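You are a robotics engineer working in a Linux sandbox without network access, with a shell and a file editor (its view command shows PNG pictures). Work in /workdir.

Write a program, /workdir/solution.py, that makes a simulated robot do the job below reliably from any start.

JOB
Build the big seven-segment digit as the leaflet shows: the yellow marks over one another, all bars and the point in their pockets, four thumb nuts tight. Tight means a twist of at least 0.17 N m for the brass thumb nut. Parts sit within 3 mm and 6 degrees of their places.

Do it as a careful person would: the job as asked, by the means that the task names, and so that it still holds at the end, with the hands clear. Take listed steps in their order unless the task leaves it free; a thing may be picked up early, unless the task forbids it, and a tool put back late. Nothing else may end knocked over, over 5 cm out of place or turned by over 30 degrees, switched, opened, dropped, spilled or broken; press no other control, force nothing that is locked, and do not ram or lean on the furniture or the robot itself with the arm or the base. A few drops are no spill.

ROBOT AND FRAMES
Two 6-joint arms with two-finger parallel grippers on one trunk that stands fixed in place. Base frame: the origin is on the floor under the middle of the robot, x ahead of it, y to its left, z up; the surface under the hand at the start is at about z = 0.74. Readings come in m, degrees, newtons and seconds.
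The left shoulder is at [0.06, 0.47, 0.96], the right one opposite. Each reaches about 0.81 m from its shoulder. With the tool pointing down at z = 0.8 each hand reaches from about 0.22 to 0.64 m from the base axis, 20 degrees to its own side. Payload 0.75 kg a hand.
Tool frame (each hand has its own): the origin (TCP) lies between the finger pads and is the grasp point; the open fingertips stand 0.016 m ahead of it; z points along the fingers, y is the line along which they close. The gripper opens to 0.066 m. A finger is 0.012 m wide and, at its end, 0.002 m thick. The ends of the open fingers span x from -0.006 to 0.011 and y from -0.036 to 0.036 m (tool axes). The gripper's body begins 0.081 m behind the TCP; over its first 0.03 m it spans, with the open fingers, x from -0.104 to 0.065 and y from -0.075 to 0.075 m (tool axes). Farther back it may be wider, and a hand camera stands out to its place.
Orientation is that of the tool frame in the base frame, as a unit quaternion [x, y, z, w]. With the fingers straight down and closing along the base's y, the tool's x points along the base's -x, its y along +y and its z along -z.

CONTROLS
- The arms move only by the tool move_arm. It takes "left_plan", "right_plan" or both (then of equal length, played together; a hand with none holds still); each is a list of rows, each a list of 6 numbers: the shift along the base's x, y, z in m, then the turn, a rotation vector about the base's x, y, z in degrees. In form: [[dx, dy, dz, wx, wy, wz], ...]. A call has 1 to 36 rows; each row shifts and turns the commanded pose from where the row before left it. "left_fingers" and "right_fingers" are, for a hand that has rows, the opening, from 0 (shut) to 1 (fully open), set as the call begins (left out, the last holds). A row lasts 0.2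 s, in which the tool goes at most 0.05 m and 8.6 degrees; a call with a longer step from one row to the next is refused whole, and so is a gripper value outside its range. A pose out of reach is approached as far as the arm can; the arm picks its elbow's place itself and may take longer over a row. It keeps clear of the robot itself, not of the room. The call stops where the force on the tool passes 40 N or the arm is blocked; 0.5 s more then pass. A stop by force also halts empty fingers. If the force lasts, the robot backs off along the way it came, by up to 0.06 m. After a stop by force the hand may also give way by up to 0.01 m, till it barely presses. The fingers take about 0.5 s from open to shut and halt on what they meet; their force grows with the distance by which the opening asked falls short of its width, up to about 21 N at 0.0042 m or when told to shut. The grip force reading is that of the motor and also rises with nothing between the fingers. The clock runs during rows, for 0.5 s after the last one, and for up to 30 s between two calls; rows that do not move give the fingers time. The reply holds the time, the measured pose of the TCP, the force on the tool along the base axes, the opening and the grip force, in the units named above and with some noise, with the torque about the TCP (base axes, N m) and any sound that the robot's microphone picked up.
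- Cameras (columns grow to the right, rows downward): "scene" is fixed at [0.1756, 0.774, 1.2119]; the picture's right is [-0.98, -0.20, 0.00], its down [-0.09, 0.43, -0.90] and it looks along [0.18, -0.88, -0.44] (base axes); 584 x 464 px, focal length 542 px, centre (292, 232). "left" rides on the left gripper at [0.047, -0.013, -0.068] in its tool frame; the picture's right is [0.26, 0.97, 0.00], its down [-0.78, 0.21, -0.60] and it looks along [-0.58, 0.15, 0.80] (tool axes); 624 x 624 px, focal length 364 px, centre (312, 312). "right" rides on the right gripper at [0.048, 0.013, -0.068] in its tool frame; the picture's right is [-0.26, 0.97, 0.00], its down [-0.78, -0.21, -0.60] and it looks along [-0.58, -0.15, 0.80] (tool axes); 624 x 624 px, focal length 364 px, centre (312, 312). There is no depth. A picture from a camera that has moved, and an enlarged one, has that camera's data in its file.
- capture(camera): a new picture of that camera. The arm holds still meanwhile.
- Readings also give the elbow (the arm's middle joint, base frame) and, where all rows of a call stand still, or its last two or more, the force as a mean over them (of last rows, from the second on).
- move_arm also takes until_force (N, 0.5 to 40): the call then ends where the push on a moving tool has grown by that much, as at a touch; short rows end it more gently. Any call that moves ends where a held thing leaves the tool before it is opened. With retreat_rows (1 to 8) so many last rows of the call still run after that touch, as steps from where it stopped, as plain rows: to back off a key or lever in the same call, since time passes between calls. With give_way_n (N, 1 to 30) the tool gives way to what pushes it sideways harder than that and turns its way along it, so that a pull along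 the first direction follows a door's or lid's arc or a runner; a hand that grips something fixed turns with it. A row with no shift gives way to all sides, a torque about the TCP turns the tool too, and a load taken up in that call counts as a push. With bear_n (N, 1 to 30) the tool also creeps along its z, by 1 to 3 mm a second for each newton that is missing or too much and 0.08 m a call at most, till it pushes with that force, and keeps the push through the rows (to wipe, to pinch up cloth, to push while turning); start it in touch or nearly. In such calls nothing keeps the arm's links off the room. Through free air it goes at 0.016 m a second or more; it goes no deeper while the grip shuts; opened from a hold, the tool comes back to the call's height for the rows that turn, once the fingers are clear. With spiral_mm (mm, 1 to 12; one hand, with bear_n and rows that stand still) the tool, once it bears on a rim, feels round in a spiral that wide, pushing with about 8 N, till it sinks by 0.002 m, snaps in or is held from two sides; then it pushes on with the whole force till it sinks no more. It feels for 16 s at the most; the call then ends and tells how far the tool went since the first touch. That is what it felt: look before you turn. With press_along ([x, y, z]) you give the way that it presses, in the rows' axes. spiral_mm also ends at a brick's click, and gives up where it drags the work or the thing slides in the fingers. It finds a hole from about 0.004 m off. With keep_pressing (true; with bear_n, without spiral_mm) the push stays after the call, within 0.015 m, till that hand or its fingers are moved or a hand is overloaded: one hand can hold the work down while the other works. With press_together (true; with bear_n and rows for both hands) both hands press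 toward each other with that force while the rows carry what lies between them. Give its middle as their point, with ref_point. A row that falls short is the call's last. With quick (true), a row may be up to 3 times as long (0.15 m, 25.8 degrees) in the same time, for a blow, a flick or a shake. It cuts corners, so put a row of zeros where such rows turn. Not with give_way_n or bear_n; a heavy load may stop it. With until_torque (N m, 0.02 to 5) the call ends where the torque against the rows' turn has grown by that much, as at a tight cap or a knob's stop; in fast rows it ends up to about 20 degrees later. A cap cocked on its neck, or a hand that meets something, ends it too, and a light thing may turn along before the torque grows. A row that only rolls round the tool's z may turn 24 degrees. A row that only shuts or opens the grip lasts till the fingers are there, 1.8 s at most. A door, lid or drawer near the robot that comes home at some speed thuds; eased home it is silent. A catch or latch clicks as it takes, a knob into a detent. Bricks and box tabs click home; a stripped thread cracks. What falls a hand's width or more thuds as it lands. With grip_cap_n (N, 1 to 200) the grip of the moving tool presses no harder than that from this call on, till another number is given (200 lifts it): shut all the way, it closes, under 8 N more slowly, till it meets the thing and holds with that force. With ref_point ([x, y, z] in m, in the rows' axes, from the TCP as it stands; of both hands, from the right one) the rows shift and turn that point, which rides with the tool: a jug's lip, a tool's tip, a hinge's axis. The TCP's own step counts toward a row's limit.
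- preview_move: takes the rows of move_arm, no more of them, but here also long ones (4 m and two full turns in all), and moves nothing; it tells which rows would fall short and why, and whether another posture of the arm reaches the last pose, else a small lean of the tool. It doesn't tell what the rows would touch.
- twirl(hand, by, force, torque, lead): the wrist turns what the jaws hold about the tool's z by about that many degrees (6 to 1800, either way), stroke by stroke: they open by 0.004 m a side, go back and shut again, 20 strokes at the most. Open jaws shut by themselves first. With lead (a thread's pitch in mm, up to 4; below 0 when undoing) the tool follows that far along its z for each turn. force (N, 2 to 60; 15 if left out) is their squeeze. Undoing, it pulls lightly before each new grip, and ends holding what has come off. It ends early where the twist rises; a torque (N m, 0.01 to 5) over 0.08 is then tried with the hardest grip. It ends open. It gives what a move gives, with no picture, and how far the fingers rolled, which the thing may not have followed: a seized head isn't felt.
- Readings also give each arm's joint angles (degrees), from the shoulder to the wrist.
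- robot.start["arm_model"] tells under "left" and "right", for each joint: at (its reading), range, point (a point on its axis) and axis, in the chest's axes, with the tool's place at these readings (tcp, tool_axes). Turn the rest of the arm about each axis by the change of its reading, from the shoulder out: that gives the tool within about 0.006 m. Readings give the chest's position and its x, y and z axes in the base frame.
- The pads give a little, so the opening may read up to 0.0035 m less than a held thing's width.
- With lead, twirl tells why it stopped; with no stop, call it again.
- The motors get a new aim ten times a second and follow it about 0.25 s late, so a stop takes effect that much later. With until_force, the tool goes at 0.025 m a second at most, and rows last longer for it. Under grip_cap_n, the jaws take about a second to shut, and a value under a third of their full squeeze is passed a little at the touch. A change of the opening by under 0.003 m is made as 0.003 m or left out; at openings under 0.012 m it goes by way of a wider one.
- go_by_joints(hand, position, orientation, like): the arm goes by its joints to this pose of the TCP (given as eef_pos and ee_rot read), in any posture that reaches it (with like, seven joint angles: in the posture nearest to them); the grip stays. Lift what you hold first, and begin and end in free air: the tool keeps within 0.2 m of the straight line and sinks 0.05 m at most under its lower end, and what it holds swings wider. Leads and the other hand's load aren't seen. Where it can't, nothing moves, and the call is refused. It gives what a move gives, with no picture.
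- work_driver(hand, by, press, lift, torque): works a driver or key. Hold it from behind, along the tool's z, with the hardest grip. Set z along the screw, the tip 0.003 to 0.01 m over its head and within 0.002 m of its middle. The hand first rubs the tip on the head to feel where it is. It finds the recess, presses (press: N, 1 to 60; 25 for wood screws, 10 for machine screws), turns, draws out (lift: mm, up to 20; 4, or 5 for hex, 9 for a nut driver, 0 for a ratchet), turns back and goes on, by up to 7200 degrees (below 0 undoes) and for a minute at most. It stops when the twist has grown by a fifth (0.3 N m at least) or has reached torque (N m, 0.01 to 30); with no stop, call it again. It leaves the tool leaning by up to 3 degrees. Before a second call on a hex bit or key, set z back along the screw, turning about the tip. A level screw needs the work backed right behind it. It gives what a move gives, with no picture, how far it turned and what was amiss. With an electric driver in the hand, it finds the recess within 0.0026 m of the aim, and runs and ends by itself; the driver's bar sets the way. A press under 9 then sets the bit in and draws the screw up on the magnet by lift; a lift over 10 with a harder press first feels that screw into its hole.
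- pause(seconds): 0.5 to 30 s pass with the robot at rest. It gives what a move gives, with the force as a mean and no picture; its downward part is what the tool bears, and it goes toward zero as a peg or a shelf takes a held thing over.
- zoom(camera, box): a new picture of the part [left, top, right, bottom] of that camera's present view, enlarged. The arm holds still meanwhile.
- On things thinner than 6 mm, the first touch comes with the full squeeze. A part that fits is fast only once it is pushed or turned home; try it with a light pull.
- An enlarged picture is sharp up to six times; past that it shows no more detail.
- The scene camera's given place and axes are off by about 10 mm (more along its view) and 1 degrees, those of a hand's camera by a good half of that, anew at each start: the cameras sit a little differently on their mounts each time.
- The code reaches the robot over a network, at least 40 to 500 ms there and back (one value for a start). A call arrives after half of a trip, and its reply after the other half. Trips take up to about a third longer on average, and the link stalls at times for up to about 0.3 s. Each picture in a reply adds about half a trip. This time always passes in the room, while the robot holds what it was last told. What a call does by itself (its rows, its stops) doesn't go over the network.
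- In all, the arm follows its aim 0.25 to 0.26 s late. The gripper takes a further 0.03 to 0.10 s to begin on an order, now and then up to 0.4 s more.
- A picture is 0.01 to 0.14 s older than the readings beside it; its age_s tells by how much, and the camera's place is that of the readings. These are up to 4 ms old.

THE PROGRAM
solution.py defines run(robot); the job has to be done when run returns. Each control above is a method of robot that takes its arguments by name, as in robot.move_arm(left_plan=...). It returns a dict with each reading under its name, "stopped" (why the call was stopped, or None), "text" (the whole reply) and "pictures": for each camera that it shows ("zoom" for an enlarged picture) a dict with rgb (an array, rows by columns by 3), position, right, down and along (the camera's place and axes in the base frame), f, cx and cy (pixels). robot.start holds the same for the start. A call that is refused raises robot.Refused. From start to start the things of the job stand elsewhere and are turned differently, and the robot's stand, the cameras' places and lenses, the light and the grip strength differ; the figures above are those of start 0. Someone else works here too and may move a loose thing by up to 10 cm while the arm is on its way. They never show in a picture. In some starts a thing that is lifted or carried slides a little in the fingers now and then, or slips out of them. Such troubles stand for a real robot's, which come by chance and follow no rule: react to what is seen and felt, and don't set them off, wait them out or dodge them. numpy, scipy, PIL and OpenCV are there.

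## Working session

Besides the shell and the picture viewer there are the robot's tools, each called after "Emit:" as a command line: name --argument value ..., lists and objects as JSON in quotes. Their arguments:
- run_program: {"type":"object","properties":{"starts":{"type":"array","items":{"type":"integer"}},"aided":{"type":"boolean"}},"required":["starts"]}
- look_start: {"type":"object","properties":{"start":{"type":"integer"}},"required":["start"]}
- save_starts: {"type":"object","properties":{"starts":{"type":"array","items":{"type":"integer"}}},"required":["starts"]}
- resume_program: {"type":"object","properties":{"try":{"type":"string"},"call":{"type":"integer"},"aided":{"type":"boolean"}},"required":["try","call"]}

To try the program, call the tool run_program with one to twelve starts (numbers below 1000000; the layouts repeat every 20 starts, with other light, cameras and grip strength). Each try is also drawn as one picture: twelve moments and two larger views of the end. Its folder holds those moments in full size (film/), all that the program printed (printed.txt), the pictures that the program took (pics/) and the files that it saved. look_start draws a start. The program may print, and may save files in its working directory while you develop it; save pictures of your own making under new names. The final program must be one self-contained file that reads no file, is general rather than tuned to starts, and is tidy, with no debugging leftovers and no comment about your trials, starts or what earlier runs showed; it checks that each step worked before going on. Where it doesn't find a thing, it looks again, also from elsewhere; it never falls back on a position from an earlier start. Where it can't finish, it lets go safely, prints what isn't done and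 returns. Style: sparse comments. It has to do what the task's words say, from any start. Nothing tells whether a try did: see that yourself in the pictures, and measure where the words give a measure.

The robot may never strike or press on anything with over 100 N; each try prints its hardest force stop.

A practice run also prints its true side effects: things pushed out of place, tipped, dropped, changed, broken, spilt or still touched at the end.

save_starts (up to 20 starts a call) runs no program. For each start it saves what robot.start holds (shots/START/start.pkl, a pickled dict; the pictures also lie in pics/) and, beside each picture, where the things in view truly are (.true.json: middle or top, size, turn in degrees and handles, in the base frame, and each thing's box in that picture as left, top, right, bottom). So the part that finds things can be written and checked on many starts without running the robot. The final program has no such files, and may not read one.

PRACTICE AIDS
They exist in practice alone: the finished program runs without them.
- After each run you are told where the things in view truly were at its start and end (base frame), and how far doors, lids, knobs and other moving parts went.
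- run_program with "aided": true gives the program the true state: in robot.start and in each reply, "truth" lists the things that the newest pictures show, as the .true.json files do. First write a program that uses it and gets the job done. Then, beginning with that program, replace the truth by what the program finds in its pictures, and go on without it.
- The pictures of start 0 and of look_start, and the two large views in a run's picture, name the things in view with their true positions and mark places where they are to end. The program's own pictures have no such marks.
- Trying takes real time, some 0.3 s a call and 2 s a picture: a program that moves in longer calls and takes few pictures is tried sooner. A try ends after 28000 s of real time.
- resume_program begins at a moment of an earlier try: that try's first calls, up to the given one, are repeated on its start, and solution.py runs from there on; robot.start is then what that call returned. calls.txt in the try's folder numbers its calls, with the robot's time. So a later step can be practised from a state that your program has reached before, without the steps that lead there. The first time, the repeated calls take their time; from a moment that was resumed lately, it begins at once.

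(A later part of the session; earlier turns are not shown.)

```bash
cd /workdir; cat src/n_job.py src/z_run.py src/l_carry.py
```

```text
class Place:
    def __init__(self, shape, x, y, z, yaw=0):
        self.shape, self.seat = shape, frame(np.array([x, y, z]) * MM, turn(EZ, yaw))


# The leaflet's steps; within a step the far places come first, while there is most room for a leaning hand.
STEPS = [
    ('the four spacers', [Place(SPACER, x, y, 12) for x, y, _ in STUDS / MM]),
    ('the lamp board', [Place(BOARD, 0, 0, 32)]),
    ('the reflector', [Place(REFLECTOR, 0, 0, 34.4)]),
    ('the cross bars', [Place(BAR, x, y, 34.4, 90) for x, y in CROSS_BARS]),
    ('the upright bars and the point', [Place(BAR, x, y, 34.4) for x, y in UPRIGHT_BARS] + [Place(POINT, *POINT_PLACE, 34.4)]),
    ('the four tight nuts', [Place(NUT, x, y, THREAD_TOP / MM) for x, y, _ in STUDS / MM]),
]
PATIENCE = 14
MISHAPS = (Trouble, ValueError, IndexError, cv2.error)


class Inspector(Tightener):
    """Keeps track of which places are filled."""

    def occupant(self, place):
        return next((thing for thing in self.world.all(place.shape)
                     if thing.seat is not None and norm(thing.seat[:2, 3] - place.seat[:2, 3]) < 0.008), None)

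    def done(self, place):
        thing = self.occupant(place)
        return thing is not None and (thing.shape is not NUT or thing.tight)

    def missing(self, shape):
        return sum(place.shape is shape and not self.occupant(place) for _, places in STEPS for place in places)

    def things_at(self, place):
        spot = apply(self.world.base, place.seat[:3, 3])
        reach = np.inf if place.shape in PLATES else 0.012
        return [thing for thing in self.world.all(place.shape) if norm((thing.middle - spot)[:2]) < reach]

    def seat_shown(self, place, picture):
        """The seat on which a picture shows a part in this place, or None, and how well the part's edges were found."""
        shape, world = place.shape, self.world
        seats = [seat for drop in (0, 3, 6) for seat in turned(moved(place.seat, -EZ * drop * MM), (0, 10, 20))]
        spread, others = (0.8, 0.8, 2.5, 2, 2, 8 if shape is NUT else 1), world.solids(*self.things_at(place))
        fit = max((Fit(shape, [picture], world.base @ seat, spread, FINE, others, glow=1 if shape.paint == RED else 0.1)
                   for seat in (seats if shape is NUT else seats[:1])), key=lambda fit: fit.support)
        off = gap(inv(world.base) @ fit.pose, place.seat)
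        print(f'sits s{fit.support:.2f} n{fit.matches:.0f}', E6(off), end=' ')  #dbg
        seen = fit.support > 0.57 and fit.matches > 15 and norm(off[:2]) < 3 * MM
        tilt, height = (2, 3.2 * MM) if shape in PLATES else (7, 4.5 * MM if shape.paint == RED else np.inf)
        level = tilt_of(fit.pose) < tilt and abs(off[2]) < height
        return moved(place.seat, EZ * off[2] * (shape is NUT)) if seen and level else None, fit

    def trace_base(self, place, picture):
        """A plate that lies level at its seat's height is on the studs, and so shows where the base beneath it is."""
        pose = self.plate_in(picture, place.shape)
        if pose is not None:
            off = gap(inv(self.world.base) @ pose, place.seat)
            print('trace', E6(off), end=' ')  #dbg
            if norm(off[:2]) < 0.03 and abs(off[2]) < 2.5 * MM and tilt_of(pose) < 1.5 and abs(off[5]) < np.radians(12):
                self.world.put_base(levelled(pose @ inv(place.seat), TRAY))

    def audit(self, place, picture=None):
        """Finds out whether a place is filled, from this picture or from close by, and notes it."""
        world, large = self.world, place.shape in PLATES
        seat, fit = self.seat_shown(place, picture) if picture else (None, None)
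        middle, eye = apply(world.base @ place.seat, place.shape.middle), None
        for _ in range(2):
            picture = seat is None and self.look(middle, 0.26 if large else 0.16, unlike=eye)
            if picture:
                if large:
                    self.trace_base(place, picture)
                else:
                    self.check_base(picture)
                (seat, fit), eye = self.seat_shown(place, picture), picture.eye
                if 0 < fit.support < 0.35 and fit.matches > 30 * fit.support:
                    break
        thing = self.occupant(place)
        if seat is None:
            world.forget(thing)
        elif thing is None:
            world.forget(*self.things_at(place))
            thing = Thing(place.shape, world.base @ seat)
            thing.seat = seat
            thing.turned = turning_done(thing)
            world.things.append(thing)
        return seat is not None

    def review(self, places):
        """Looks over these places once more; any that turns out empty is open again."""
        picture = self.look(self.world.topmost.middle, 0.22)
        if picture:
            self.check_base(picture)
        for place in places:
            self.audit(place, picture)


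class Builder(Inspector):
    """Works through the leaflet, and takes a new look whenever something has gone wrong."""

    def __init__(self, robot):
        super().__init__(robot)
        self.setbacks, self.busy_at = 0, None

    def plan(self, thing, place, planner=plan_next):
        whim = self.setbacks + max(self.world.set_downs - 2, 0)
        return planner(self.hands, self.world, thing, self.world.base @ place.seat, hover_of(thing.shape) + 0.008, whim)

    def choose(self, place):
        """The loose part that is easiest to bring to a place."""
        world, best = self.world, (np.inf, None)

        def remoteness(thing):
            return norm(thing.middle - apply(world.base, place.seat[:3, 3])) + 0.3 * world.failures_near(thing.middle, 0.015)
        for thing in sorted(world.loose(place.shape), key=remoteness):
            plan = self.plan(thing, place)
            best = min(best, (plan.cost + 10 * remoteness(thing) if plan else np.inf, thing), key=lambda entry: entry[0])
            if plan and plan.cost < 3.5:
                break
        if not best[1] and not world.loose(place.shape):
            raise Trouble('no ' + place.shape.name + ' is to be found')
        return best[1] or min(world.loose(place.shape), key=remoteness)

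    def fetch(self, place):
        """Picks up a part for this place; gives the plan for it."""
        world = self.world
        if not world.loose(place.shape):
            self.find_leaflet()
            self.search(place.shape, world.base[:3, 3] if self.busy_at is None else self.busy_at, 1, 44)
        thing = self.choose(place)
        self.busy_at = thing.middle
        thing, picture = self.examine(thing)
        hides_base = place.shape in PLATES and norm((thing.middle - world.base[:3, 3])[:2]) < 0.07
        plan = (hides_base and self.plan(thing, place, plan_relay)) or self.plan(thing, place)
        if not plan:
            self.find_leaflet()
            thing.cramped = True
            plan = self.plan(thing, place)
        if not plan:
            world.forget(thing)
            raise Trouble('the ' + place.shape.name + ' cannot be brought to its place')
        print(f'\n{place.shape.name}', (place.seat[:2, 3] * 1e3).round().tolist(), f'c{len(LOG) + BASECALL[0]}', plan.hand.side, 'final' if plan.final else 'relay', f'{plan.cost:.1f} tilt {tilt_of(thing.pose):.0f} {180 - tilt_of(thing.pose @ plan.grasp):.0f},{180 - tilt_of(plan.goal @ plan.grasp):.0f}', end=' ')  #dbg
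        if plan.final and place.shape in PLATES:
            hand = self.use(plan.hand)
            hand.open_wide()
            hand.travel(hand.solve(moved(plan.goal @ plan.grasp, EZ * hover_of(place.shape))))
            if not self.check_base(hand.snap()):
                self.relocate_base()
            plan.goal = world.base @ place.seat
        self.pick(thing, plan, picture)
        return plan

    def put_aside(self, hand, place):
        plan = self.setbacks % 3 and self.plan(hand.held, place, plan_relay)
        if plan:
            self.deliver(plan)
        else:
            self.put_back(hand)

    def advance(self, place):
        """One leg of the work on a place."""
        holders = [hand for hand in self.hands if hand.held]
        if holders:
            self.put_aside(holders[0], place)
            self.relocate_base()
        elif self.occupant(place):
            self.tighten(self.occupant(place), self.setbacks)
        else:
            plan = self.fetch(place)
            self.deliver(plan)
            if plan.final and not self.audit(place, plan.hand.snap()):
                self.busy_at = plan.goal[:3, 3]
                raise Trouble('the ' + place.shape.name + ' does not sit in its place')

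    def withdraw(self, hand):
        """Gets a hand out of whatever it was doing, straight upward."""
        if hand.held and hand.width < 0.006:
            self.world.forget(hand.held)
            hand.held, self.busy_at = None, hand.pose[:3, 3] * (1, 1, 0) + EZ * TRAY
        with contextlib.suppress(Trouble):
            if hand.shut and not hand.held and hand.width > 0.006:
                hand.fingers(hand.width + 0.012)
        with contextlib.suppress(Trouble):
            hand.lift(TRAY + 0.11 - apply(hand.pose, FINGERTIP)[2])
        hand.synchronise()

    def recover(self, place):
        for hand in self.hands:
            self.withdraw(hand)
        if place and not any(hand.held for hand in self.hands):
            if self.relocate_base() or place.shape in PLATES:
                self.audit(place)
            if self.busy_at is not None and not self.occupant(place):
                self.world.failures.append(self.busy_at)
                self.search(place.shape, self.busy_at, self.missing(place.shape), 5)

    def persist(self, action, place=None):
        """Does one thing; tells whether it went well, and if not, gets ready for another try."""
        try:
            action()
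            return True
        except MISHAPS as trouble:
            print('\nTROUBLE', str(trouble)[:90], f'c{len(LOG) + BASECALL[0]}', '' if isinstance(trouble, Trouble) else __import__('traceback').format_exc()[-700:])  #dbg
            self.setbacks += 1
            if self.setbacks > PATIENCE:
                raise Trouble(str(trouble)) from trouble
            with contextlib.suppress(*MISHAPS):
                self.recover(place)
            return False

    def fill(self, places):
        for _ in range(12 * len(places) + PATIENCE):
            waiting = [place for place in places if not self.done(place)]
            if not waiting:
                return
            place = waiting[self.setbacks // 4 % len(waiting)]
            if self.persist(lambda: self.advance(place), place) and self.done(place):
                self.setbacks = 0
        raise Trouble('the work does not get on')

    def build(self):
        while not self.persist(self.prepare):
            pass
        for _, places in STEPS:
            checkpoint(self, f'step{[p for _, p in STEPS].index(places)}')  #dbg
            self.fill(places)
        on_top = [place for _, places in STEPS[3:] for place in places]
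        for _ in range(3):
            print('\nreview', f'c{len(LOG) + BASECALL[0]}')  #dbg
            if self.persist(lambda: self.review(on_top), on_top[0]) and all(map(self.done, on_top)):
                return
            self.fill(on_top)

    def finish(self):
        """Leaves both hands empty and clear of the work."""
        for hand in self.hands:
            with contextlib.suppress(*MISHAPS):
                self.withdraw(hand)
                if hand.held:
                    self.put_back(hand)
            with contextlib.suppress(*MISHAPS):
                hand.park()


def run(robot):
    job = Builder(robot)
    try:
        job.build()
    except Trouble as trouble:
        print('Stopped:', trouble)
    finally:
        job.finish()
    left = [name for name, places in STEPS if not all(map(job.done, places))]
    print('Not done: ' + ', '.join(left) if left else 'The digit is built and its four nuts are tight.')


# Per shape: the rims that it may meet, as heights over its seat, and how far apart it tries them.
RIMS = {SPACER: [(56, 0.6), (42.7, 0.25)], BOARD: [(36, 0.6), (22.7, 0.25)], REFLECTOR: [(33.6, 0.6), (20.3, 0.25)],
        BAR: [(10, 0.6)], POINT: [(10, 0.6)], NUT: [(7.5, 0.6)]}
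SHAPE_LEVERS = {BAR: (0.04, 0.04, 0.03), BOARD: (0.06, 0.1, 0.1), REFLECTOR: (0.06, 0.1, 0.1)}


def hover_of(shape):
    return (RIMS[shape][0][0] + 24) * MM


class Carrier(Workplace):
    """Picks things up and puts them down."""

    def examine(self, thing):
        """Looks closely at a thing's place; gives the thing as it lies now, with the picture."""
        large = thing.shape in PLATES
        if large:
            picture = self.look(thing.middle, 0.26)
        else:
            picture = self.look(thing.middle, 0.15, 0.06) or self.look(thing.middle, 0.21, 0.06)
        if picture:
            self.observe(picture, [kin(thing.shape)])
        self.world.forget(thing)
        near = [other for other in self.world.loose(thing.shape) if large or norm(other.middle - thing.middle) < 0.015]
        if not near:
            raise Trouble('the ' + thing.shape.name + ' is not where it was')
        return near[0], picture

    def pick(self, thing, plan, earlier):
        hand, shape = self.use(plan.hand), thing.shape
        hand.open_wide()
        hand.travel(hand.solve(moved(thing.pose @ plan.grasp, EZ * HOVER)))
        hand.synchronise()
        picture = hand.snap(thing.middle, shape.radius + 0.015)
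        others = self.world.solids(thing)
        fit = Fit(shape, [picture], thing.pose, (2, 2, 1, 1, 1, 2), FINE, others)
        print(f'pick s{fit.support:.2f}', E6(gap(fit.pose, thing.pose)), end=' ')  #dbg
        if fit.support < 0.5 or norm(gap(fit.pose, thing.pose)[:3]) > 0.005:
            self.world.forget(thing)
            raise Trouble('the ' + shape.name + ' has moved')
        thing.pose = Fit(shape, [picture, earlier], thing.pose, (2, 2, 1.5, 0.5, 0.5, 2), FINE[1:], others).pose
        hand.fingers(plan.width + 0.012)
        goal = thing.pose @ plan.grasp
        hand.sink(goal, FINGERTIP, 0.0, 1.2 * MM)
        print('err', E6(hand.error(goal, FINGERTIP)), end=' ')  #dbg
        if hand.height(goal, FINGERTIP) > 3.5 * MM:
            self.world.blocked.append(goal)
            raise Trouble('the fingers met something above the ' + shape.name)
        hand.fingers(0)
        print(f'w{hand.width * 1e3:.1f}/{hand.squeeze:.0f}')  #dbg
        if abs(hand.width + MM - plan.width) > 0.003:
            raise Trouble('the ' + shape.name + ' was missed')
        grip, pinched = inv(hand.pose) @ thing.pose, apply(plan.grasp, FINGERTIP)
        rotation = aligning(grip[:3, :3] @ plan.grasp[:3, 1], EY) @ grip[:3, :3]
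        hand.held, hand.grip = thing, frame(apply(grip, pinched) * (1, 0, 1) - rotation @ pinched, rotation)
        hand.origin = hand.pose
        hand.lift(HOVER)
        if shape in PLATES:
            self.check_grip(hand)

    def check_grip(self, hand):
        """Measures how the load sits in the fingers, where it may have slid or swung; gives the picture."""
        thing = hand.held
        if hand.width < 0.006:
            raise Trouble('the ' + thing.shape.name + ' slipped out')
        picture, others = hand.snap(), self.world.solids(thing)
        tool = picture.tool

        def attempt(slide, swing):
            pivot = tool @ frame(FINGERTIP - EZ * 3 * MM)
            guess = moved(pivot @ frame(rotation=turn(EY, swing)) @ inv(pivot) @ tool @ hand.grip, -EZ * slide * MM)
            return Fit(thing.shape, [picture], guess, (1, 0.5, 1, 1, 1.2, 1), FINE, others, tool[:3, :3])
        fit = attempt(0, 0)
        for doubtful, swings in ((0.63 if thing.shape is POINT else 0.75, (-12, -6, 0, 6, 12)), (0.6, (-40, -30, -20, 20, 30, 40))):
            if fit.support < doubtful:
                rivals = [attempt(slide, swing) for slide in (-4, 0, 3, 6) for swing in swings]
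                fit = max((rival for rival in rivals if rival.support > max(fit.support + 0.15, 0.6) and rival.matches > fit.matches),
                          key=lambda rival: rival.support, default=fit)
        print(f'  grip s{fit.support:.2f} n{fit.matches:.0f}', E6(gap(inv(tool) @ fit.pose, hand.grip)), end=' ')  #dbg
        hand.grip, thing.pose = inv(tool) @ fit.pose, fit.pose
        return picture

    def aim(self, hand, seat):
        """The tool pose that puts the load on its seat, and the middle of the load's underside in the tool's frame."""
        goal, shape = self.world.base @ seat @ inv(hand.grip), hand.held.shape
        depth = -((shape.corners - shape.middle) @ seat[2, :3]).min()
        return goal, apply(hand.grip, shape.middle) - goal[2, :3] * depth

    def swung(self, hand):
        """Tells whether a plate has tipped in the fingers, as when one of its holes has not followed the others."""
        before = hand.grip
        self.check_grip(hand)
        return norm(gap(hand.grip, before)[3:]) > np.radians(1.2)

    def thread(self, hand, seat, height, spread, attempt):
        """Takes the load past one rim; tells whether all of it is through."""
        shape = hand.held.shape
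        levers = SHAPE_LEVERS.get(shape, LEVERS)
        for first in range(4 * attempt, 4 * attempt + 3):
            if not hand.pass_rim(*self.aim(hand, seat), height, spread, levers, range(first, first + 8)):
                return False
            print('|', end='')  #dbg
            if shape not in PLATES or not self.swung(hand):
                return True
            print('^', end='')  #dbg
            hand.back_off(*self.aim(hand, seat), height + 4 * MM, levers)
            self.check_grip(hand)
        return False

    def lower(self, hand, seat, rims, attempt):
        """Takes the load down to its seat, past these rims; tells whether it got there."""
        thing = hand.held
        levers, large = SHAPE_LEVERS.get(thing.shape, LEVERS), thing.shape in PLATES
        if not all(self.thread(hand, seat, height * MM, spread * MM, attempt) for height, spread in rims):
            return False
        goal, at = self.aim(hand, seat)
        if rims:
            hand.sink(goal, at, 0.012, 3 * MM, levers, True)
        else:
            hand.sink(goal, at, 0.004, 1.2 * MM, levers)
        for _ in range(4):
            if hand.sink(goal, at, 0.0005, 3 * MM, levers, True) or hand.height(goal, at) < 3 * MM or not rims:
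                break
            hand.ease(goal, at, 1.5 * MM, levers)
            print('~', end='')  #dbg
        print('in', E6(hand.error(goal, at)), end='')  #dbg
        if rims and thing.shape is SPACER:
            return hand.height(goal, at) < 0.02
        in_the_open = hand.grip
        self.check_grip(hand)
        error = hand.error(*self.aim(hand, seat))
        print('off', E6(error), end=' ')  #dbg
        down = -error[2] < 3.2 * MM and norm(error[:2]) < 3.5 * MM and norm(error[3:5]) < np.radians(1.5 if large else 9)
        if not (down or large):
            hand.grip = in_the_open  # A half hidden part is easily misjudged; it is measured again once it is lifted.
        return down

    def release(self, hand, rise):
        hand.held.pose = hand.pose @ hand.grip
        hand.fingers(hand.width + 0.012)
        hand.held = None
        hand.lift(rise)

    def deliver(self, plan):
        """Brings the load to the plan's goal and lets go of it there."""
        hand, world, thing = plan.hand, self.world, plan.hand.held
        seat, rims = inv(world.base) @ plan.goal, RIMS[thing.shape] if plan.final else []
        hover = hover_of(thing.shape) if plan.final else 0.04
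        for attempt in range(3 if plan.final else 2):
            hand.travel(hand.solve(moved(self.aim(hand, seat)[0], EZ * hover)))
            picture, before = self.check_grip(hand), world.base
            if plan.final:
                self.check_base(picture)
            if attempt == 0:
                undo = before @ inv(world.base)
            elif attempt == 1 and thing.shape not in PLATES:
                world.put_base(undo @ world.base)  # A view past the load can mislead, so its correction is left out for once.
            goal, at = self.aim(hand, seat)
            slid = gap(inv(hand.grip), plan.grasp)
            if norm(slid[:3]) > 0.005 or norm(slid[3:]) > 0.15:
                if not np.isfinite(strain(hand, goal[None])[0]) or world.gauge(Outline(hand.width + 0.012), thing)(goal) < -MM:
                    raise Trouble('the ' + thing.shape.name + ' has slid too far in the fingers')
            if self.lower(hand, seat, rims, attempt):
                thing.seat = seat if plan.final else None
                world.set_downs = 0 if plan.final else world.set_downs + 1
                self.release(hand, hover if thing.shape is SPACER else HOVER)
                world.put_base(world.base)
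                return
            print('\n  again', end='')  #dbg
            if rims and thing.shape in PLATES:
                hand.back_off(*self.aim(hand, seat), (rims[0][0] + 5) * MM, SHAPE_LEVERS[thing.shape])
            hand.lift(hover - hand.height(goal, at))
        world.failures.append(plan.goal[:3, 3])
        raise Trouble('the ' + thing.shape.name + ' does not go down')

    def put_back(self, hand):
        """Sets the load down where it was taken from or, if there is no way back, right below."""
        goal = hand.origin
        try:
            hand.travel(hand.solve(moved(goal, EZ * HOVER)))
        except Trouble:
            goal = moved(hand.pose, EZ * (goal[2, 3] - hand.pose[2, 3]))
        with contextlib.suppress(Trouble):
            hand.sink(goal, FINGERTIP, 0.0, 2 * MM)
        self.release(hand, HOVER)
```

```bash
cd /workdir/dev; (time python3 smoke.py 032_start210 1 0) 2>&1 | tail -12; (time python3 smoke.py 032_start210 2 0.01) 2>&1 | tail -30
```

```text
firm 5 881 5516
strokes right -37.5 90 38 c56 [544.2 -77.8] 0.5 943 5947
firm 5 1073 7398
strokes right 0.0 300 142 c56 [544.2 -77.8] 0.5 1107 7643
firm 5 1189 8499
strokes right 0.0 300 142 c56 [544.2 -77.8] 0.5 1225 8772
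firm 5 1308 9612
LEFT [] 1318 9699

real	0m20.888s
user	0m23.973s
sys	0m0.440s
TROUBLE the left arm stopped (force) c56  252 1552
TROUBLE the right arm stopped (the held thing left the tool) c56  350 2122
TROUBLE the bar has moved c56  462 2629
TROUBLE the bar has moved c56  533 3041
TROUBLE the right arm stopped (the held thing left the tool) c56  646 3639
TROUBLE the right arm stopped (force) c56  681 3863
TROUBLE the right arm stopped (force) c56  764 4380
strokes right -45.0 38 8 c56 [544.2 -77.8] 0.5 805 4737
TROUBLE the right arm stopped (force) c56  873 5301
strokes right -45.0 38 8 c56 [544.2 -77.8] 0.5 881 5348
TROUBLE the right arm stopped (force) c56  919 5638
strokes right -45.0 38 8 c56 [544.2 -77.8] 0.5 928 5687
firm 5 1092 7026
strokes right -37.5 90 38 c56 [544.2 -77.8] 0.5 1155 7455
firm 5 1286 8927
strokes right 0.0 300 142 c56 [544.2 -77.8] 0.5 1320 9172
firm 5 1402 10028
strokes right 0.0 300 142 c56 [544.2 -77.8] 0.5 1438 10302
firm 5 1520 11140
LEFT [] 1530 11227

real	0m24.222s
user	0m29.315s
sys	0m0.520s
```

```bash
cd /workdir; cat dev/t_800e.py; wc -l runs/047_start800/calls.txt; sed -n 1380,1440p runs/047_start800/calls.txt | cut -c1-170; cat dev/rec.py
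```

```text
from t_800 import *
a=A['right']; addnut(1); addnut(2)
W.put_base(pickle.load(open('/tmp/800n.pkl','rb'))[1])
p=pic(a,1535); job.observe(p,[(NUT,)]); nut=W.loose(NUT)[0]; place=STEPS[5][1][3]; job.look=lambda *a,**k:p; print(job.find_leaflet()); P0=nut.pose
for whim in range(0,10):
    nut.pose=P0; W.set_downs=0; job.setbacks=whim; o=[]
    for leg in range(5):
        nut.cramped=leg==0; t=time.time(); pl=job.plan(nut,place); o.append(f"{time.time()-t:.0f}s")
        if not pl: o.append('no plan'); break
        o.append(f"{pl.hand.side[0]} {pl.cost:.0f} tool {180-tilt_of(nut.pose@pl.grasp):.0f},{180-tilt_of(pl.goal@pl.grasp):.0f} to {(apply(inv(W.base),pl.goal[:3,3])*1e3).round()} t{tilt_of(pl.goal):.0f}")
        if pl.final: break
        nut.pose=pl.goal; W.set_downs+=1
    print(whim,' | '.join(o))
1570 runs/047_start800/calls.txt
1380 2430.5 s move_arm
1381 2431.5 s move_arm
1382 2433.3 s move_arm
1383 2436.1 s move_arm
1384 2437.1 s move_arm
1385 2439.0 s move_arm
1386 2441.8 s move_arm
1387 2442.8 s move_arm
1388 2444.6 s move_arm
1389 2447.0 s move_arm
1390 2447.1 s capture
1391 2448.2 s move_arm
1392 2450.0 s move_arm
1393 2452.4 s move_arm
1394 2452.5 s capture
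1395 2453.6 s move_arm
1396 2455.4 s move_arm
1397 2457.1 s move_arm
1398 2457.2 s capture
1399 2458.3 s move_arm
1400 2460.1 s move_arm
1401 2462.9 s move_arm
1402 2463.0 s capture
1403 2464.1 s move_arm
1404 2465.1 s move_arm
1405 2466.9 s move_arm
1406 2467.9 s move_arm
1407 2470.0 s move_arm
1408 2470.1 s capture
1409 2471.7 s move_arm
1410 2479.6 s move_arm
1411 2485.6 s move_arm
1412 2486.6 s move_arm
1413 2487.5 s go_by_joints
1414 2488.3 s go_by_joints
1415 2495.3 s move_arm
1416 2495.4 s capture
1417 2497.5 s move_arm
1418 2497.6 s capture
1419 2500.8 s move_arm
1420 2500.9 s capture
1421 2505.9 s move_arm
1422 2506.0 s capture
1423 2515.5 s move_arm
1424 2517.1 s move_arm
1425 2517.9 s go_by_joints
1426 2518.7 s go_by_joints
1427 2525.8 s move_arm
1428 2525.8 s capture
1429 2527.9 s move_arm
1430 2528.0 s capture
1431 2531.2 s move_arm
1432 2531.3 s capture
1433 2536.4 s move_arm
1434 2536.5 s capture
1435 2546.2 s move_arm
1436 2547.8 s move_arm
1437 2548.7 s go_by_joints
1438 2549.5 s go_by_joints
1439 2556.5 s move_arm
1440 2556.6 s capture


import pickle, time, os
LOG=[]
CAP=[2200]
class Capped(Exception): pass
class Rec:
    def __init__(s,robot):
        s.r=robot; s.start=robot.start; s.Refused=robot.Refused
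        s.add('start',{},robot.start)
    def add(s,name,kw,r):
        d={k:v for k,v in r.items() if k!='pictures'}
        d['pictures']={c:{a:b for a,b in p.items() if a!='rgb'} for c,p in r['pictures'].items()}
        LOG.append((name,kw,d))
    def __getattr__(s,name):
        def f(**kw):
            if len(LOG)==CAP[0]: LOG.append(LOG[-1]); raise Capped()
            r=getattr(s.r,name)(**kw); s.add(name,kw,r); return r
        return f
    def save(s):
        pickle.dump(LOG,open('log.pkl','wb'))
def note(**k): LOG[-1][2].update(k)
np.set_printoptions(suppress=True,linewidth=200,precision=2)
def describe(world): return [(t.shape.name,t.pose.copy(),None if t.seat is None else t.seat.copy()) for t in world.things]
SHAPES={s.name:s for s in (BASE,BOARD,REFLECTOR,SPACER,NUT,BAR,POINT)}
def restore(world,things):
    world.things=[]
    for n,p,s in things:
        t=Thing(SHAPES[n],p); t.seat=s; world.things.append(t)
HANDKEYS='offset mount nominal_mount shift q command aim bias shut width parked calibrated grip origin gains'.split()
def checkpoint(job,name):
    st=dict(things=describe(job.world),call=len(LOG)-1+BASECALL[0],hands=[{k:getattr(h,k) for k in HANDKEYS}|dict(lens={k:v for k,v in h.lens.items() if k!='rgb'},held=h.held and job.world.things.index(h.held)) for h in job.hands])
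    pickle.dump(st,open(f'{name}.ck','wb')); print('checkpoint',name,'call',st['call'])
BASECALL=[0]
def resumed(cls,robot,file):
    st=pickle.load(open(file,'rb')); BASECALL[0]=st['call']
    class R: pass
    old=robot.start; s=dict(old); s['pictures']={sd:h['lens']|dict(rgb=np.zeros((624,624,3),'u1')) for sd,h in zip(('left','right'),st['hands'])}
    s.setdefault('chest position',[0,0,.96])
    for sd in ('left','right'):
        for k,v in (('_joint angles',[0,0,0,90,0,90,0]),('_eef_pos',[.3,0,1]),('_ee_rot',[0,1,0,0]),('_gripper_width',.066),('_grasp_force',0),('_force',[0,0,0]),('_torque',[0,0,0])): s.setdefault(sd+k,v)
    robot.start=s; job=cls(robot); restore(job.world,st['things'])
    for h,d in zip(job.hands,st['hands']):
        for k in HANDKEYS: setattr(h,k,d.get(k,getattr(h,k)))
        if 'gains' not in d: h.gains=np.ones(3)
        if 'aim' not in d: h.aim=h.forward(h.command)
        h.held=None if d['held'] is None else job.world.things[d['held']]
    pickle.dump(st,open('resumed.ck','wb'))
    return job
import builtins
_OUT=open('out.txt','a') if 'Builder' in globals() and not os.path.exists('lib.py') else None
def print(*a,**k):
    if _OUT is None: return builtins.print(*a,**k)
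    builtins.print(*a,**k,file=_OUT); _OUT.flush()
    if a and isinstance(a[0],str) and a[0].strip().startswith(('TROUBLE','GAVE','LEFT')): builtins.print(a[0].strip(),*a[1:])
def truthshot(hand,nut,tag):
    hand.snap(); T=LOG[-1][2].get('truth',[])
    n=[x for x in T if 'nut' in x['name'] and norm(np.array(x['centre'])-nut.middle)<.04]; r=[x['yaw'] for x in T if 'reflector' in x['name'] or 'board' in x['name'] or 'base' in x['name']]
    print('' if tag=='mid' else '\n','TRUE',tag,(nut.seat[:2,3]*1e3).round().astype(int).tolist(),[(x['yaw'],x['centre'][2]) for x in n],r[:1],round(nut.turned),round(nut.twist,2),end=' ')
```

```bash
cd /workdir; ls runs/047_start800/ ; ls runs/047_start800/pics | grep json | tail -50 | tr '\n' ' '; echo; grep -n capture runs/047_start800/calls.txt | tail -50 | tr '\n' ' '; cat runs/047_start800/pics/$(ls runs/047_start800/pics | grep json | tail -1); ls /tmp/800*; ls shots/800; cat src/k_sight.py
```

```text
calls.txt
film
film.png
pics
printed.txt
solution.py
533_right.json 537_zoom.json 540_zoom.json 551_right.json 561_right.json 564_right.json 568_zoom.json 571_zoom.json 582_right.json 590_right.json 593_right.json 596_zoom.json 600_zoom.json 611_right.json 618_right.json 621_right.json 625_zoom.json 629_zoom.json 640_left.json 649_left.json 652_left.json 660_right.json 673_right.json 681_right.json 688_right.json 696_right.json 705_right.json 713_right.json 720_right.json 729_right.json 736_right.json 746_right.json 750_right.json 757_right.json 762_right.json 766_right.json 770_right.json 775_right.json 780_zoom.json 783_zoom.json 794_left.json 802_left.json 807_zoom.json 814_zoom.json 825_right.json 868_right.json 932_right.json 986_right.json 994_right.json 999_right.json 
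1416:1416 2495.4 s capture 1418:1418 2497.6 s capture 1420:1420 2500.9 s capture 1422:1422 2506.0 s capture 1428:1428 2525.8 s capture 1430:1430 2528.0 s capture 1432:1432 2531.3 s capture 1434:1434 2536.5 s capture 1440:1440 2556.6 s capture 1442:1442 2558.8 s capture 1444:1444 2562.2 s capture 1446:1446 2567.3 s capture 1452:1452 2587.9 s capture 1454:1454 2590.0 s capture 1456:1456 2593.3 s capture 1458:1458 2598.4 s capture 1464:1464 2618.5 s capture 1466:1466 2620.6 s capture 1468:1468 2625.1 s capture 1474:1474 2644.5 s capture 1476:1476 2646.6 s capture 1478:1478 2651.1 s capture 1484:1484 2670.4 s capture 1486:1486 2672.6 s capture 1488:1488 2677.1 s capture 1494:1494 2696.5 s capture 1496:1496 2698.6 s capture 1498:1498 2701.9 s capture 1500:1500 2707.1 s capture 1506:1506 2726.6 s capture 1508:1508 2728.7 s capture 1510:1510 2732.0 s capture 1512:1512 2737.1 s capture 1518:1518 2756.7 s capture 1520:1520 2758.8 s capture 1522:1522 2763.3 s capture 1528:1528 2782.8 s capture 1530:1530 2784.9 s capture 1532:1532 2789.4 s capture 1538:1538 2808.8 s capture 1540:1540 2811.1 s capture 1542:1542 2814.3 s capture 1544:1544 2819.4 s capture 1550:1550 2839.0 s capture 1552:1552 2841.1 s capture 1554:1554 2844.4 s capture 1556:1556 2849.5 s capture 1562:1562 2869.0 s capture 1564:1564 2871.1 s capture 1566:1566 2875.8 s capture {"position": [0.3882, -0.0997, 1.0469], "right": [0.3191, -0.9465, -0.0496], "down": [-0.9036, -0.3195, 0.2854], "along": [-0.286, -0.0463, -0.9571], "f": 364.5, "cx": 312.0, "cy": 312.0, "age_s": 0.05}/tmp/800.pkl
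/tmp/800m.pkl
/tmp/800n.pkl
pics
start.pkl


GROUPS = ((SPACER,), (NUT,), (BAR, POINT))
LOOKOUTS = [(-0.08, 0.32), (0.08, 0.32), (0, 0.41)]
SEARCH_GRID = [(x, y, 0) for x in (-0.08, 0.06, 0.18) for y in (-0.41, -0.28, -0.14, 0, 0.14, 0.28, 0.41)]


def kin(shape):
    return next((shapes for shapes in GROUPS if shape in shapes), (shape,))


def levelled(pose, z):
    return frame(np.r_[pose[:2, 3], z], turn(EZ, yaw_of(pose)))


class Workplace:
    """Both hands and what they know of the work."""

    def __init__(self, robot):
        self.robot, self.world = robot, World()
        self.hands = [Hand(robot, side, self.world) for side in ('left', 'right')]

    def use(self, hand):
        for other in self.hands:
            if other is not hand:
                other.park()
        return hand

    def nearest_hands(self, point):
        return sorted(self.hands, key=lambda hand: norm(hand.shoulder - point))

    def first_views(self):
        for hand in self.hands:
            yield hand.placed(hand.lens)
        for x, y in itertools.product((0.42, 0.3, 0.52), (0, 0.12, -0.12, 0.25, -0.25)):
            hand = self.use(self.nearest_hands(np.array([x, y + MM, TRAY]))[0])
            q, oblique = hand.viewpoints(np.array([x, y, TRAY]), 0.37, orientations(range(-60, 61, 20), range(-20, 11, 10)))
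            if len(q):
                hand.travel(q[np.argmax(oblique)])
                yield hand.snap()

    def find_base(self):
        for picture in self.first_views():
            fit = plates_in(picture, (BASE,), (-0.036, -0.012, 0.012, 0.036, 0.06)).get(BASE)
            if fit:
                self.world.things.append(Thing(BASE, levelled(fit.pose, TRAY)))
                self.world.things[0].seat = np.eye(4)
                return
        raise Trouble('the base is nowhere to be seen')

    def varied_views(self, hand):
        """Joint positions that show the plates, each as unlike those before as can be."""
        room, turned = self.world.gauge(hand.outline()), orientations(range(-180, 180, 30), (-30, 0, 30), (-25, 0, 25))
        targets = apply(self.world.base, [(0, 0, 0.01), (0, 0.12 * hand.sign, 0.01)])
        views = np.array([q for target in targets for q in hand.viewpoints(target, 0.25, turned)[0]
                          if hand.pose_at(q)[2, 3] > 0.885 and room(hand.pose_at(q)) > 0.028])
        scaled = views * (1, 2, 1.5, 1.5, 1.5, 0.6)
        chosen = [np.argmin(np.abs(views[:, 3:] - (0, 1.2, 0)).sum(1))]
        while len(chosen) < 16:
            chosen.append(np.argmax(np.min([np.linalg.norm(scaled - scaled[k], axis=1) for k in chosen], axis=0)))
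        return views[chosen]

    def calibrate(self, hand):
        """Learns how the arm and its camera differ from their readings, from pictures of the plates."""
        views, pictures, sightings = self.varied_views(self.use(hand)), [], []
        second = hand is not self.hands[0]
        plates = {thing.shape: thing.pose for thing in self.world.all(*PLATES) if second}
        for batch in (views[:8], views[8:12], views[12:]):
            for q in sorted(batch, key=lambda q: q[5]):
                hand.travel(q)
                pictures.append(hand.snap())
                for shape, fit in plates_in(pictures[-1], PLATES).items():
                    sightings.append(Sighting(pictures[-1], fit))
                    plates.setdefault(shape, fit.pose)
            if BASE not in plates or len({id(sighting.q) for sighting in sightings}) < 6:
                continue
            misfit = calibrate(hand, sightings, plates, second, False)
            for reaches in (COARSE[1:], FINE):
                views_now = [hand.placed(picture.data, picture.q, picture.width) for picture in pictures]
                fits = [(picture, Fit(shape, [picture], pose, (5, 5, 5, 1.5, 1.5, 1.5), reaches))
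                        for picture in views_now for shape, pose in plates.items()]
                refined = [Sighting(picture, fit) for picture, fit in fits if fit.support > 0.6 and fit.matches > 70]
                misfit = calibrate(hand, refined, plates, second, True) if len(refined) > 7 else [99]
            print('calibration', hand.side, len(misfit), np.median(misfit).round(1), np.max(misfit).round(1))  #dbg
            if np.median(misfit) < 3:
                self.world.forget(*self.world.all(*PLATES))
                self.world.things += [Thing(shape, pose) for shape, pose in plates.items()]
                self.world.all(BASE)[0].seat = np.eye(4)
                face = apply(self.world.base, raised(circle(0, 0, 35), 12))
                hand.balance(np.median(np.concatenate([picture.colours_at(face) for picture in views_now]), axis=0), BASE_TINT)
                return
        raise Trouble('the ' + hand.side + ' camera could not be calibrated')

    def plate_in(self, picture, shape):
        """A plate's pose, found by its mark or else near where it was; None if the picture does not show it."""
        marked = list(plates_in(picture, (shape,)).values())
        for guess in marked + self.world.all(shape):
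            fit = Fit(shape, [picture], guess.pose, (6, 6, 4, 2, 2, 3), COARSE[1:], self.world.solids(*self.world.all(shape)))
            if fit.support > 0.7 and fit.matches > 70:
                return fit.pose
        return None

    def observe(self, picture, groups=GROUPS):
        """Brings the list of loose things up to date with a picture."""
        world = self.world
        carried = [hand.held for hand in self.hands]
        for shapes in groups:
            if shapes[0] in PLATES:
                found = [Thing(shapes[0], pose) for pose in [self.plate_in(picture, shapes[0])] if pose is not None]
            else:
                found = [Thing(fit.shape, fit.pose) for fit in parts_in(world, picture, shapes)]
            for old in world.loose(*shapes):
                replaced = any(new.shape in PLATES or norm(new.middle - old.middle) < 0.012 for new in found)
                if old not in carried and (replaced or in_view(picture, old, 1.6, world.solids(old))):
                    world.forget(old)
            world.things += found

    def look(self, target, distance, radius=None, hands=None, unlike=None):
        for hand in hands or self.nearest_hands(target):
            if not hand.held:
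                hand.open_wide()
            picture = self.use(hand).look(target, distance, radius, unlike)
            if picture:
                return picture
        return None

    def survey(self, hand):
        for x, y in LOOKOUTS:
            picture = self.look(apply(self.world.base, (x, y * hand.sign, 0)), 0.29, hands=[hand])
            if picture:
                self.observe(picture)

    def search(self, shape, near, wanted, views):
        """Looks around a place, and ever farther from it, till so many loose things of this shape are known."""
        spots = [near] + sorted(apply(self.world.base, SEARCH_GRID), key=lambda spot: norm(spot - near))
        for spot, distance in [(spot, distance) for distance in (0.28, 0.19) for spot in spots][:views]:
            if len(self.world.loose(shape)) >= wanted:
                return
            picture = self.look(spot, distance)
            if picture:
                self.observe(picture, [kin(shape)])

    def check_base(self, picture):
        """Measures the place of what is built so far; tells whether the picture showed enough of it."""
        world, plate = self.world, self.world.topmost
        beneath = [thing for thing in world.all(*PLATES, SPACER) if thing.seat is not None and plate.shape is not BASE]
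        others = world.solids(*beneath, plate)
        guess = levelled(world.base, TRAY) @ plate.seat
        fit = Fit(plate.shape, [picture], guess, (1.5, 1.5, 0.4, 0.15, 0.15, 0.4), FINE, others)
        if 0 < fit.support < 0.7:
            wider = Fit(plate.shape, [picture], guess, (5, 5, 0.4, 0.15, 0.15, 1.5), COARSE[1:] + FINE[1:], others)
            fit = wider if wider.support > max(fit.support + 0.12, 0.7) else fit
        print(f'base s{fit.support:.2f} n{fit.matches:.0f}', E6(gap(fit.pose, plate.pose)), end=' ')  #dbg
        if fit.support > 0.6 and fit.matches > 25:
            world.put_base(fit.pose @ inv(plate.seat))
            return True
        if fit.support < 0.4 and fit.matches > 80 * fit.support > 0:
            raise Trouble('the base has moved')
        return False

    def relocate_base(self):
        """Finds what is built so far anew; tells whether it did."""
        plate = self.world.topmost
        for distance in (0.26, 0.33, 0.2):
            picture = self.look(plate.middle, distance)
            pose = picture and self.plate_in(picture, plate.shape)
            if pose is not None:
                self.world.put_base(levelled(pose @ inv(plate.seat), TRAY))
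                self.check_base(picture)
                return True
        return False

    def find_leaflet(self):
        """Measures, once, the line where the mat ends at the leaflet's foot."""
        world, feet = self.world, []
        for side in (0, 0.15) if world.leaflet is None else ():
            picture = self.look(apply(world.base, (0.17, side, 0)), 0.26)
            for y in np.arange(-0.1, 0.3, 0.008) if picture else ():
                points = apply(world.base, np.linspace((0.146, y, TABLE - TRAY), (0.25, y, TABLE - TRAY), 105))
                mat = likeness(picture.sample(picture.project(points)[None]), GREEN)[0] > 0.3
                if mat[0] and not mat.all() and picture.shows(points[:mat.argmin() + 3], world.solids(), 3 * MM).all():
                    feet.append(points[mat.argmin()])
        if len(feet) > 13:
            x, y, _ = np.transpose(feet)
            slope, start = theilslopes(x, y, method='joint')[:2]
            if abs(slope) < 0.3 and np.percentile(np.abs(start + slope * y - x), 80) < 2.5 * MM:
                world.leaflet = frame((start - 2 * MM, 0, TRAY), rot(-EZ * math.atan(slope)))

    def prepare(self):
        for hand in self.hands:
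            hand.synchronise()
        if not self.world.things:
            self.find_base()
        for hand in self.hands:
            if not hand.calibrated:
                self.calibrate(hand)
                hand.calibrated = True
            self.survey(hand)
```

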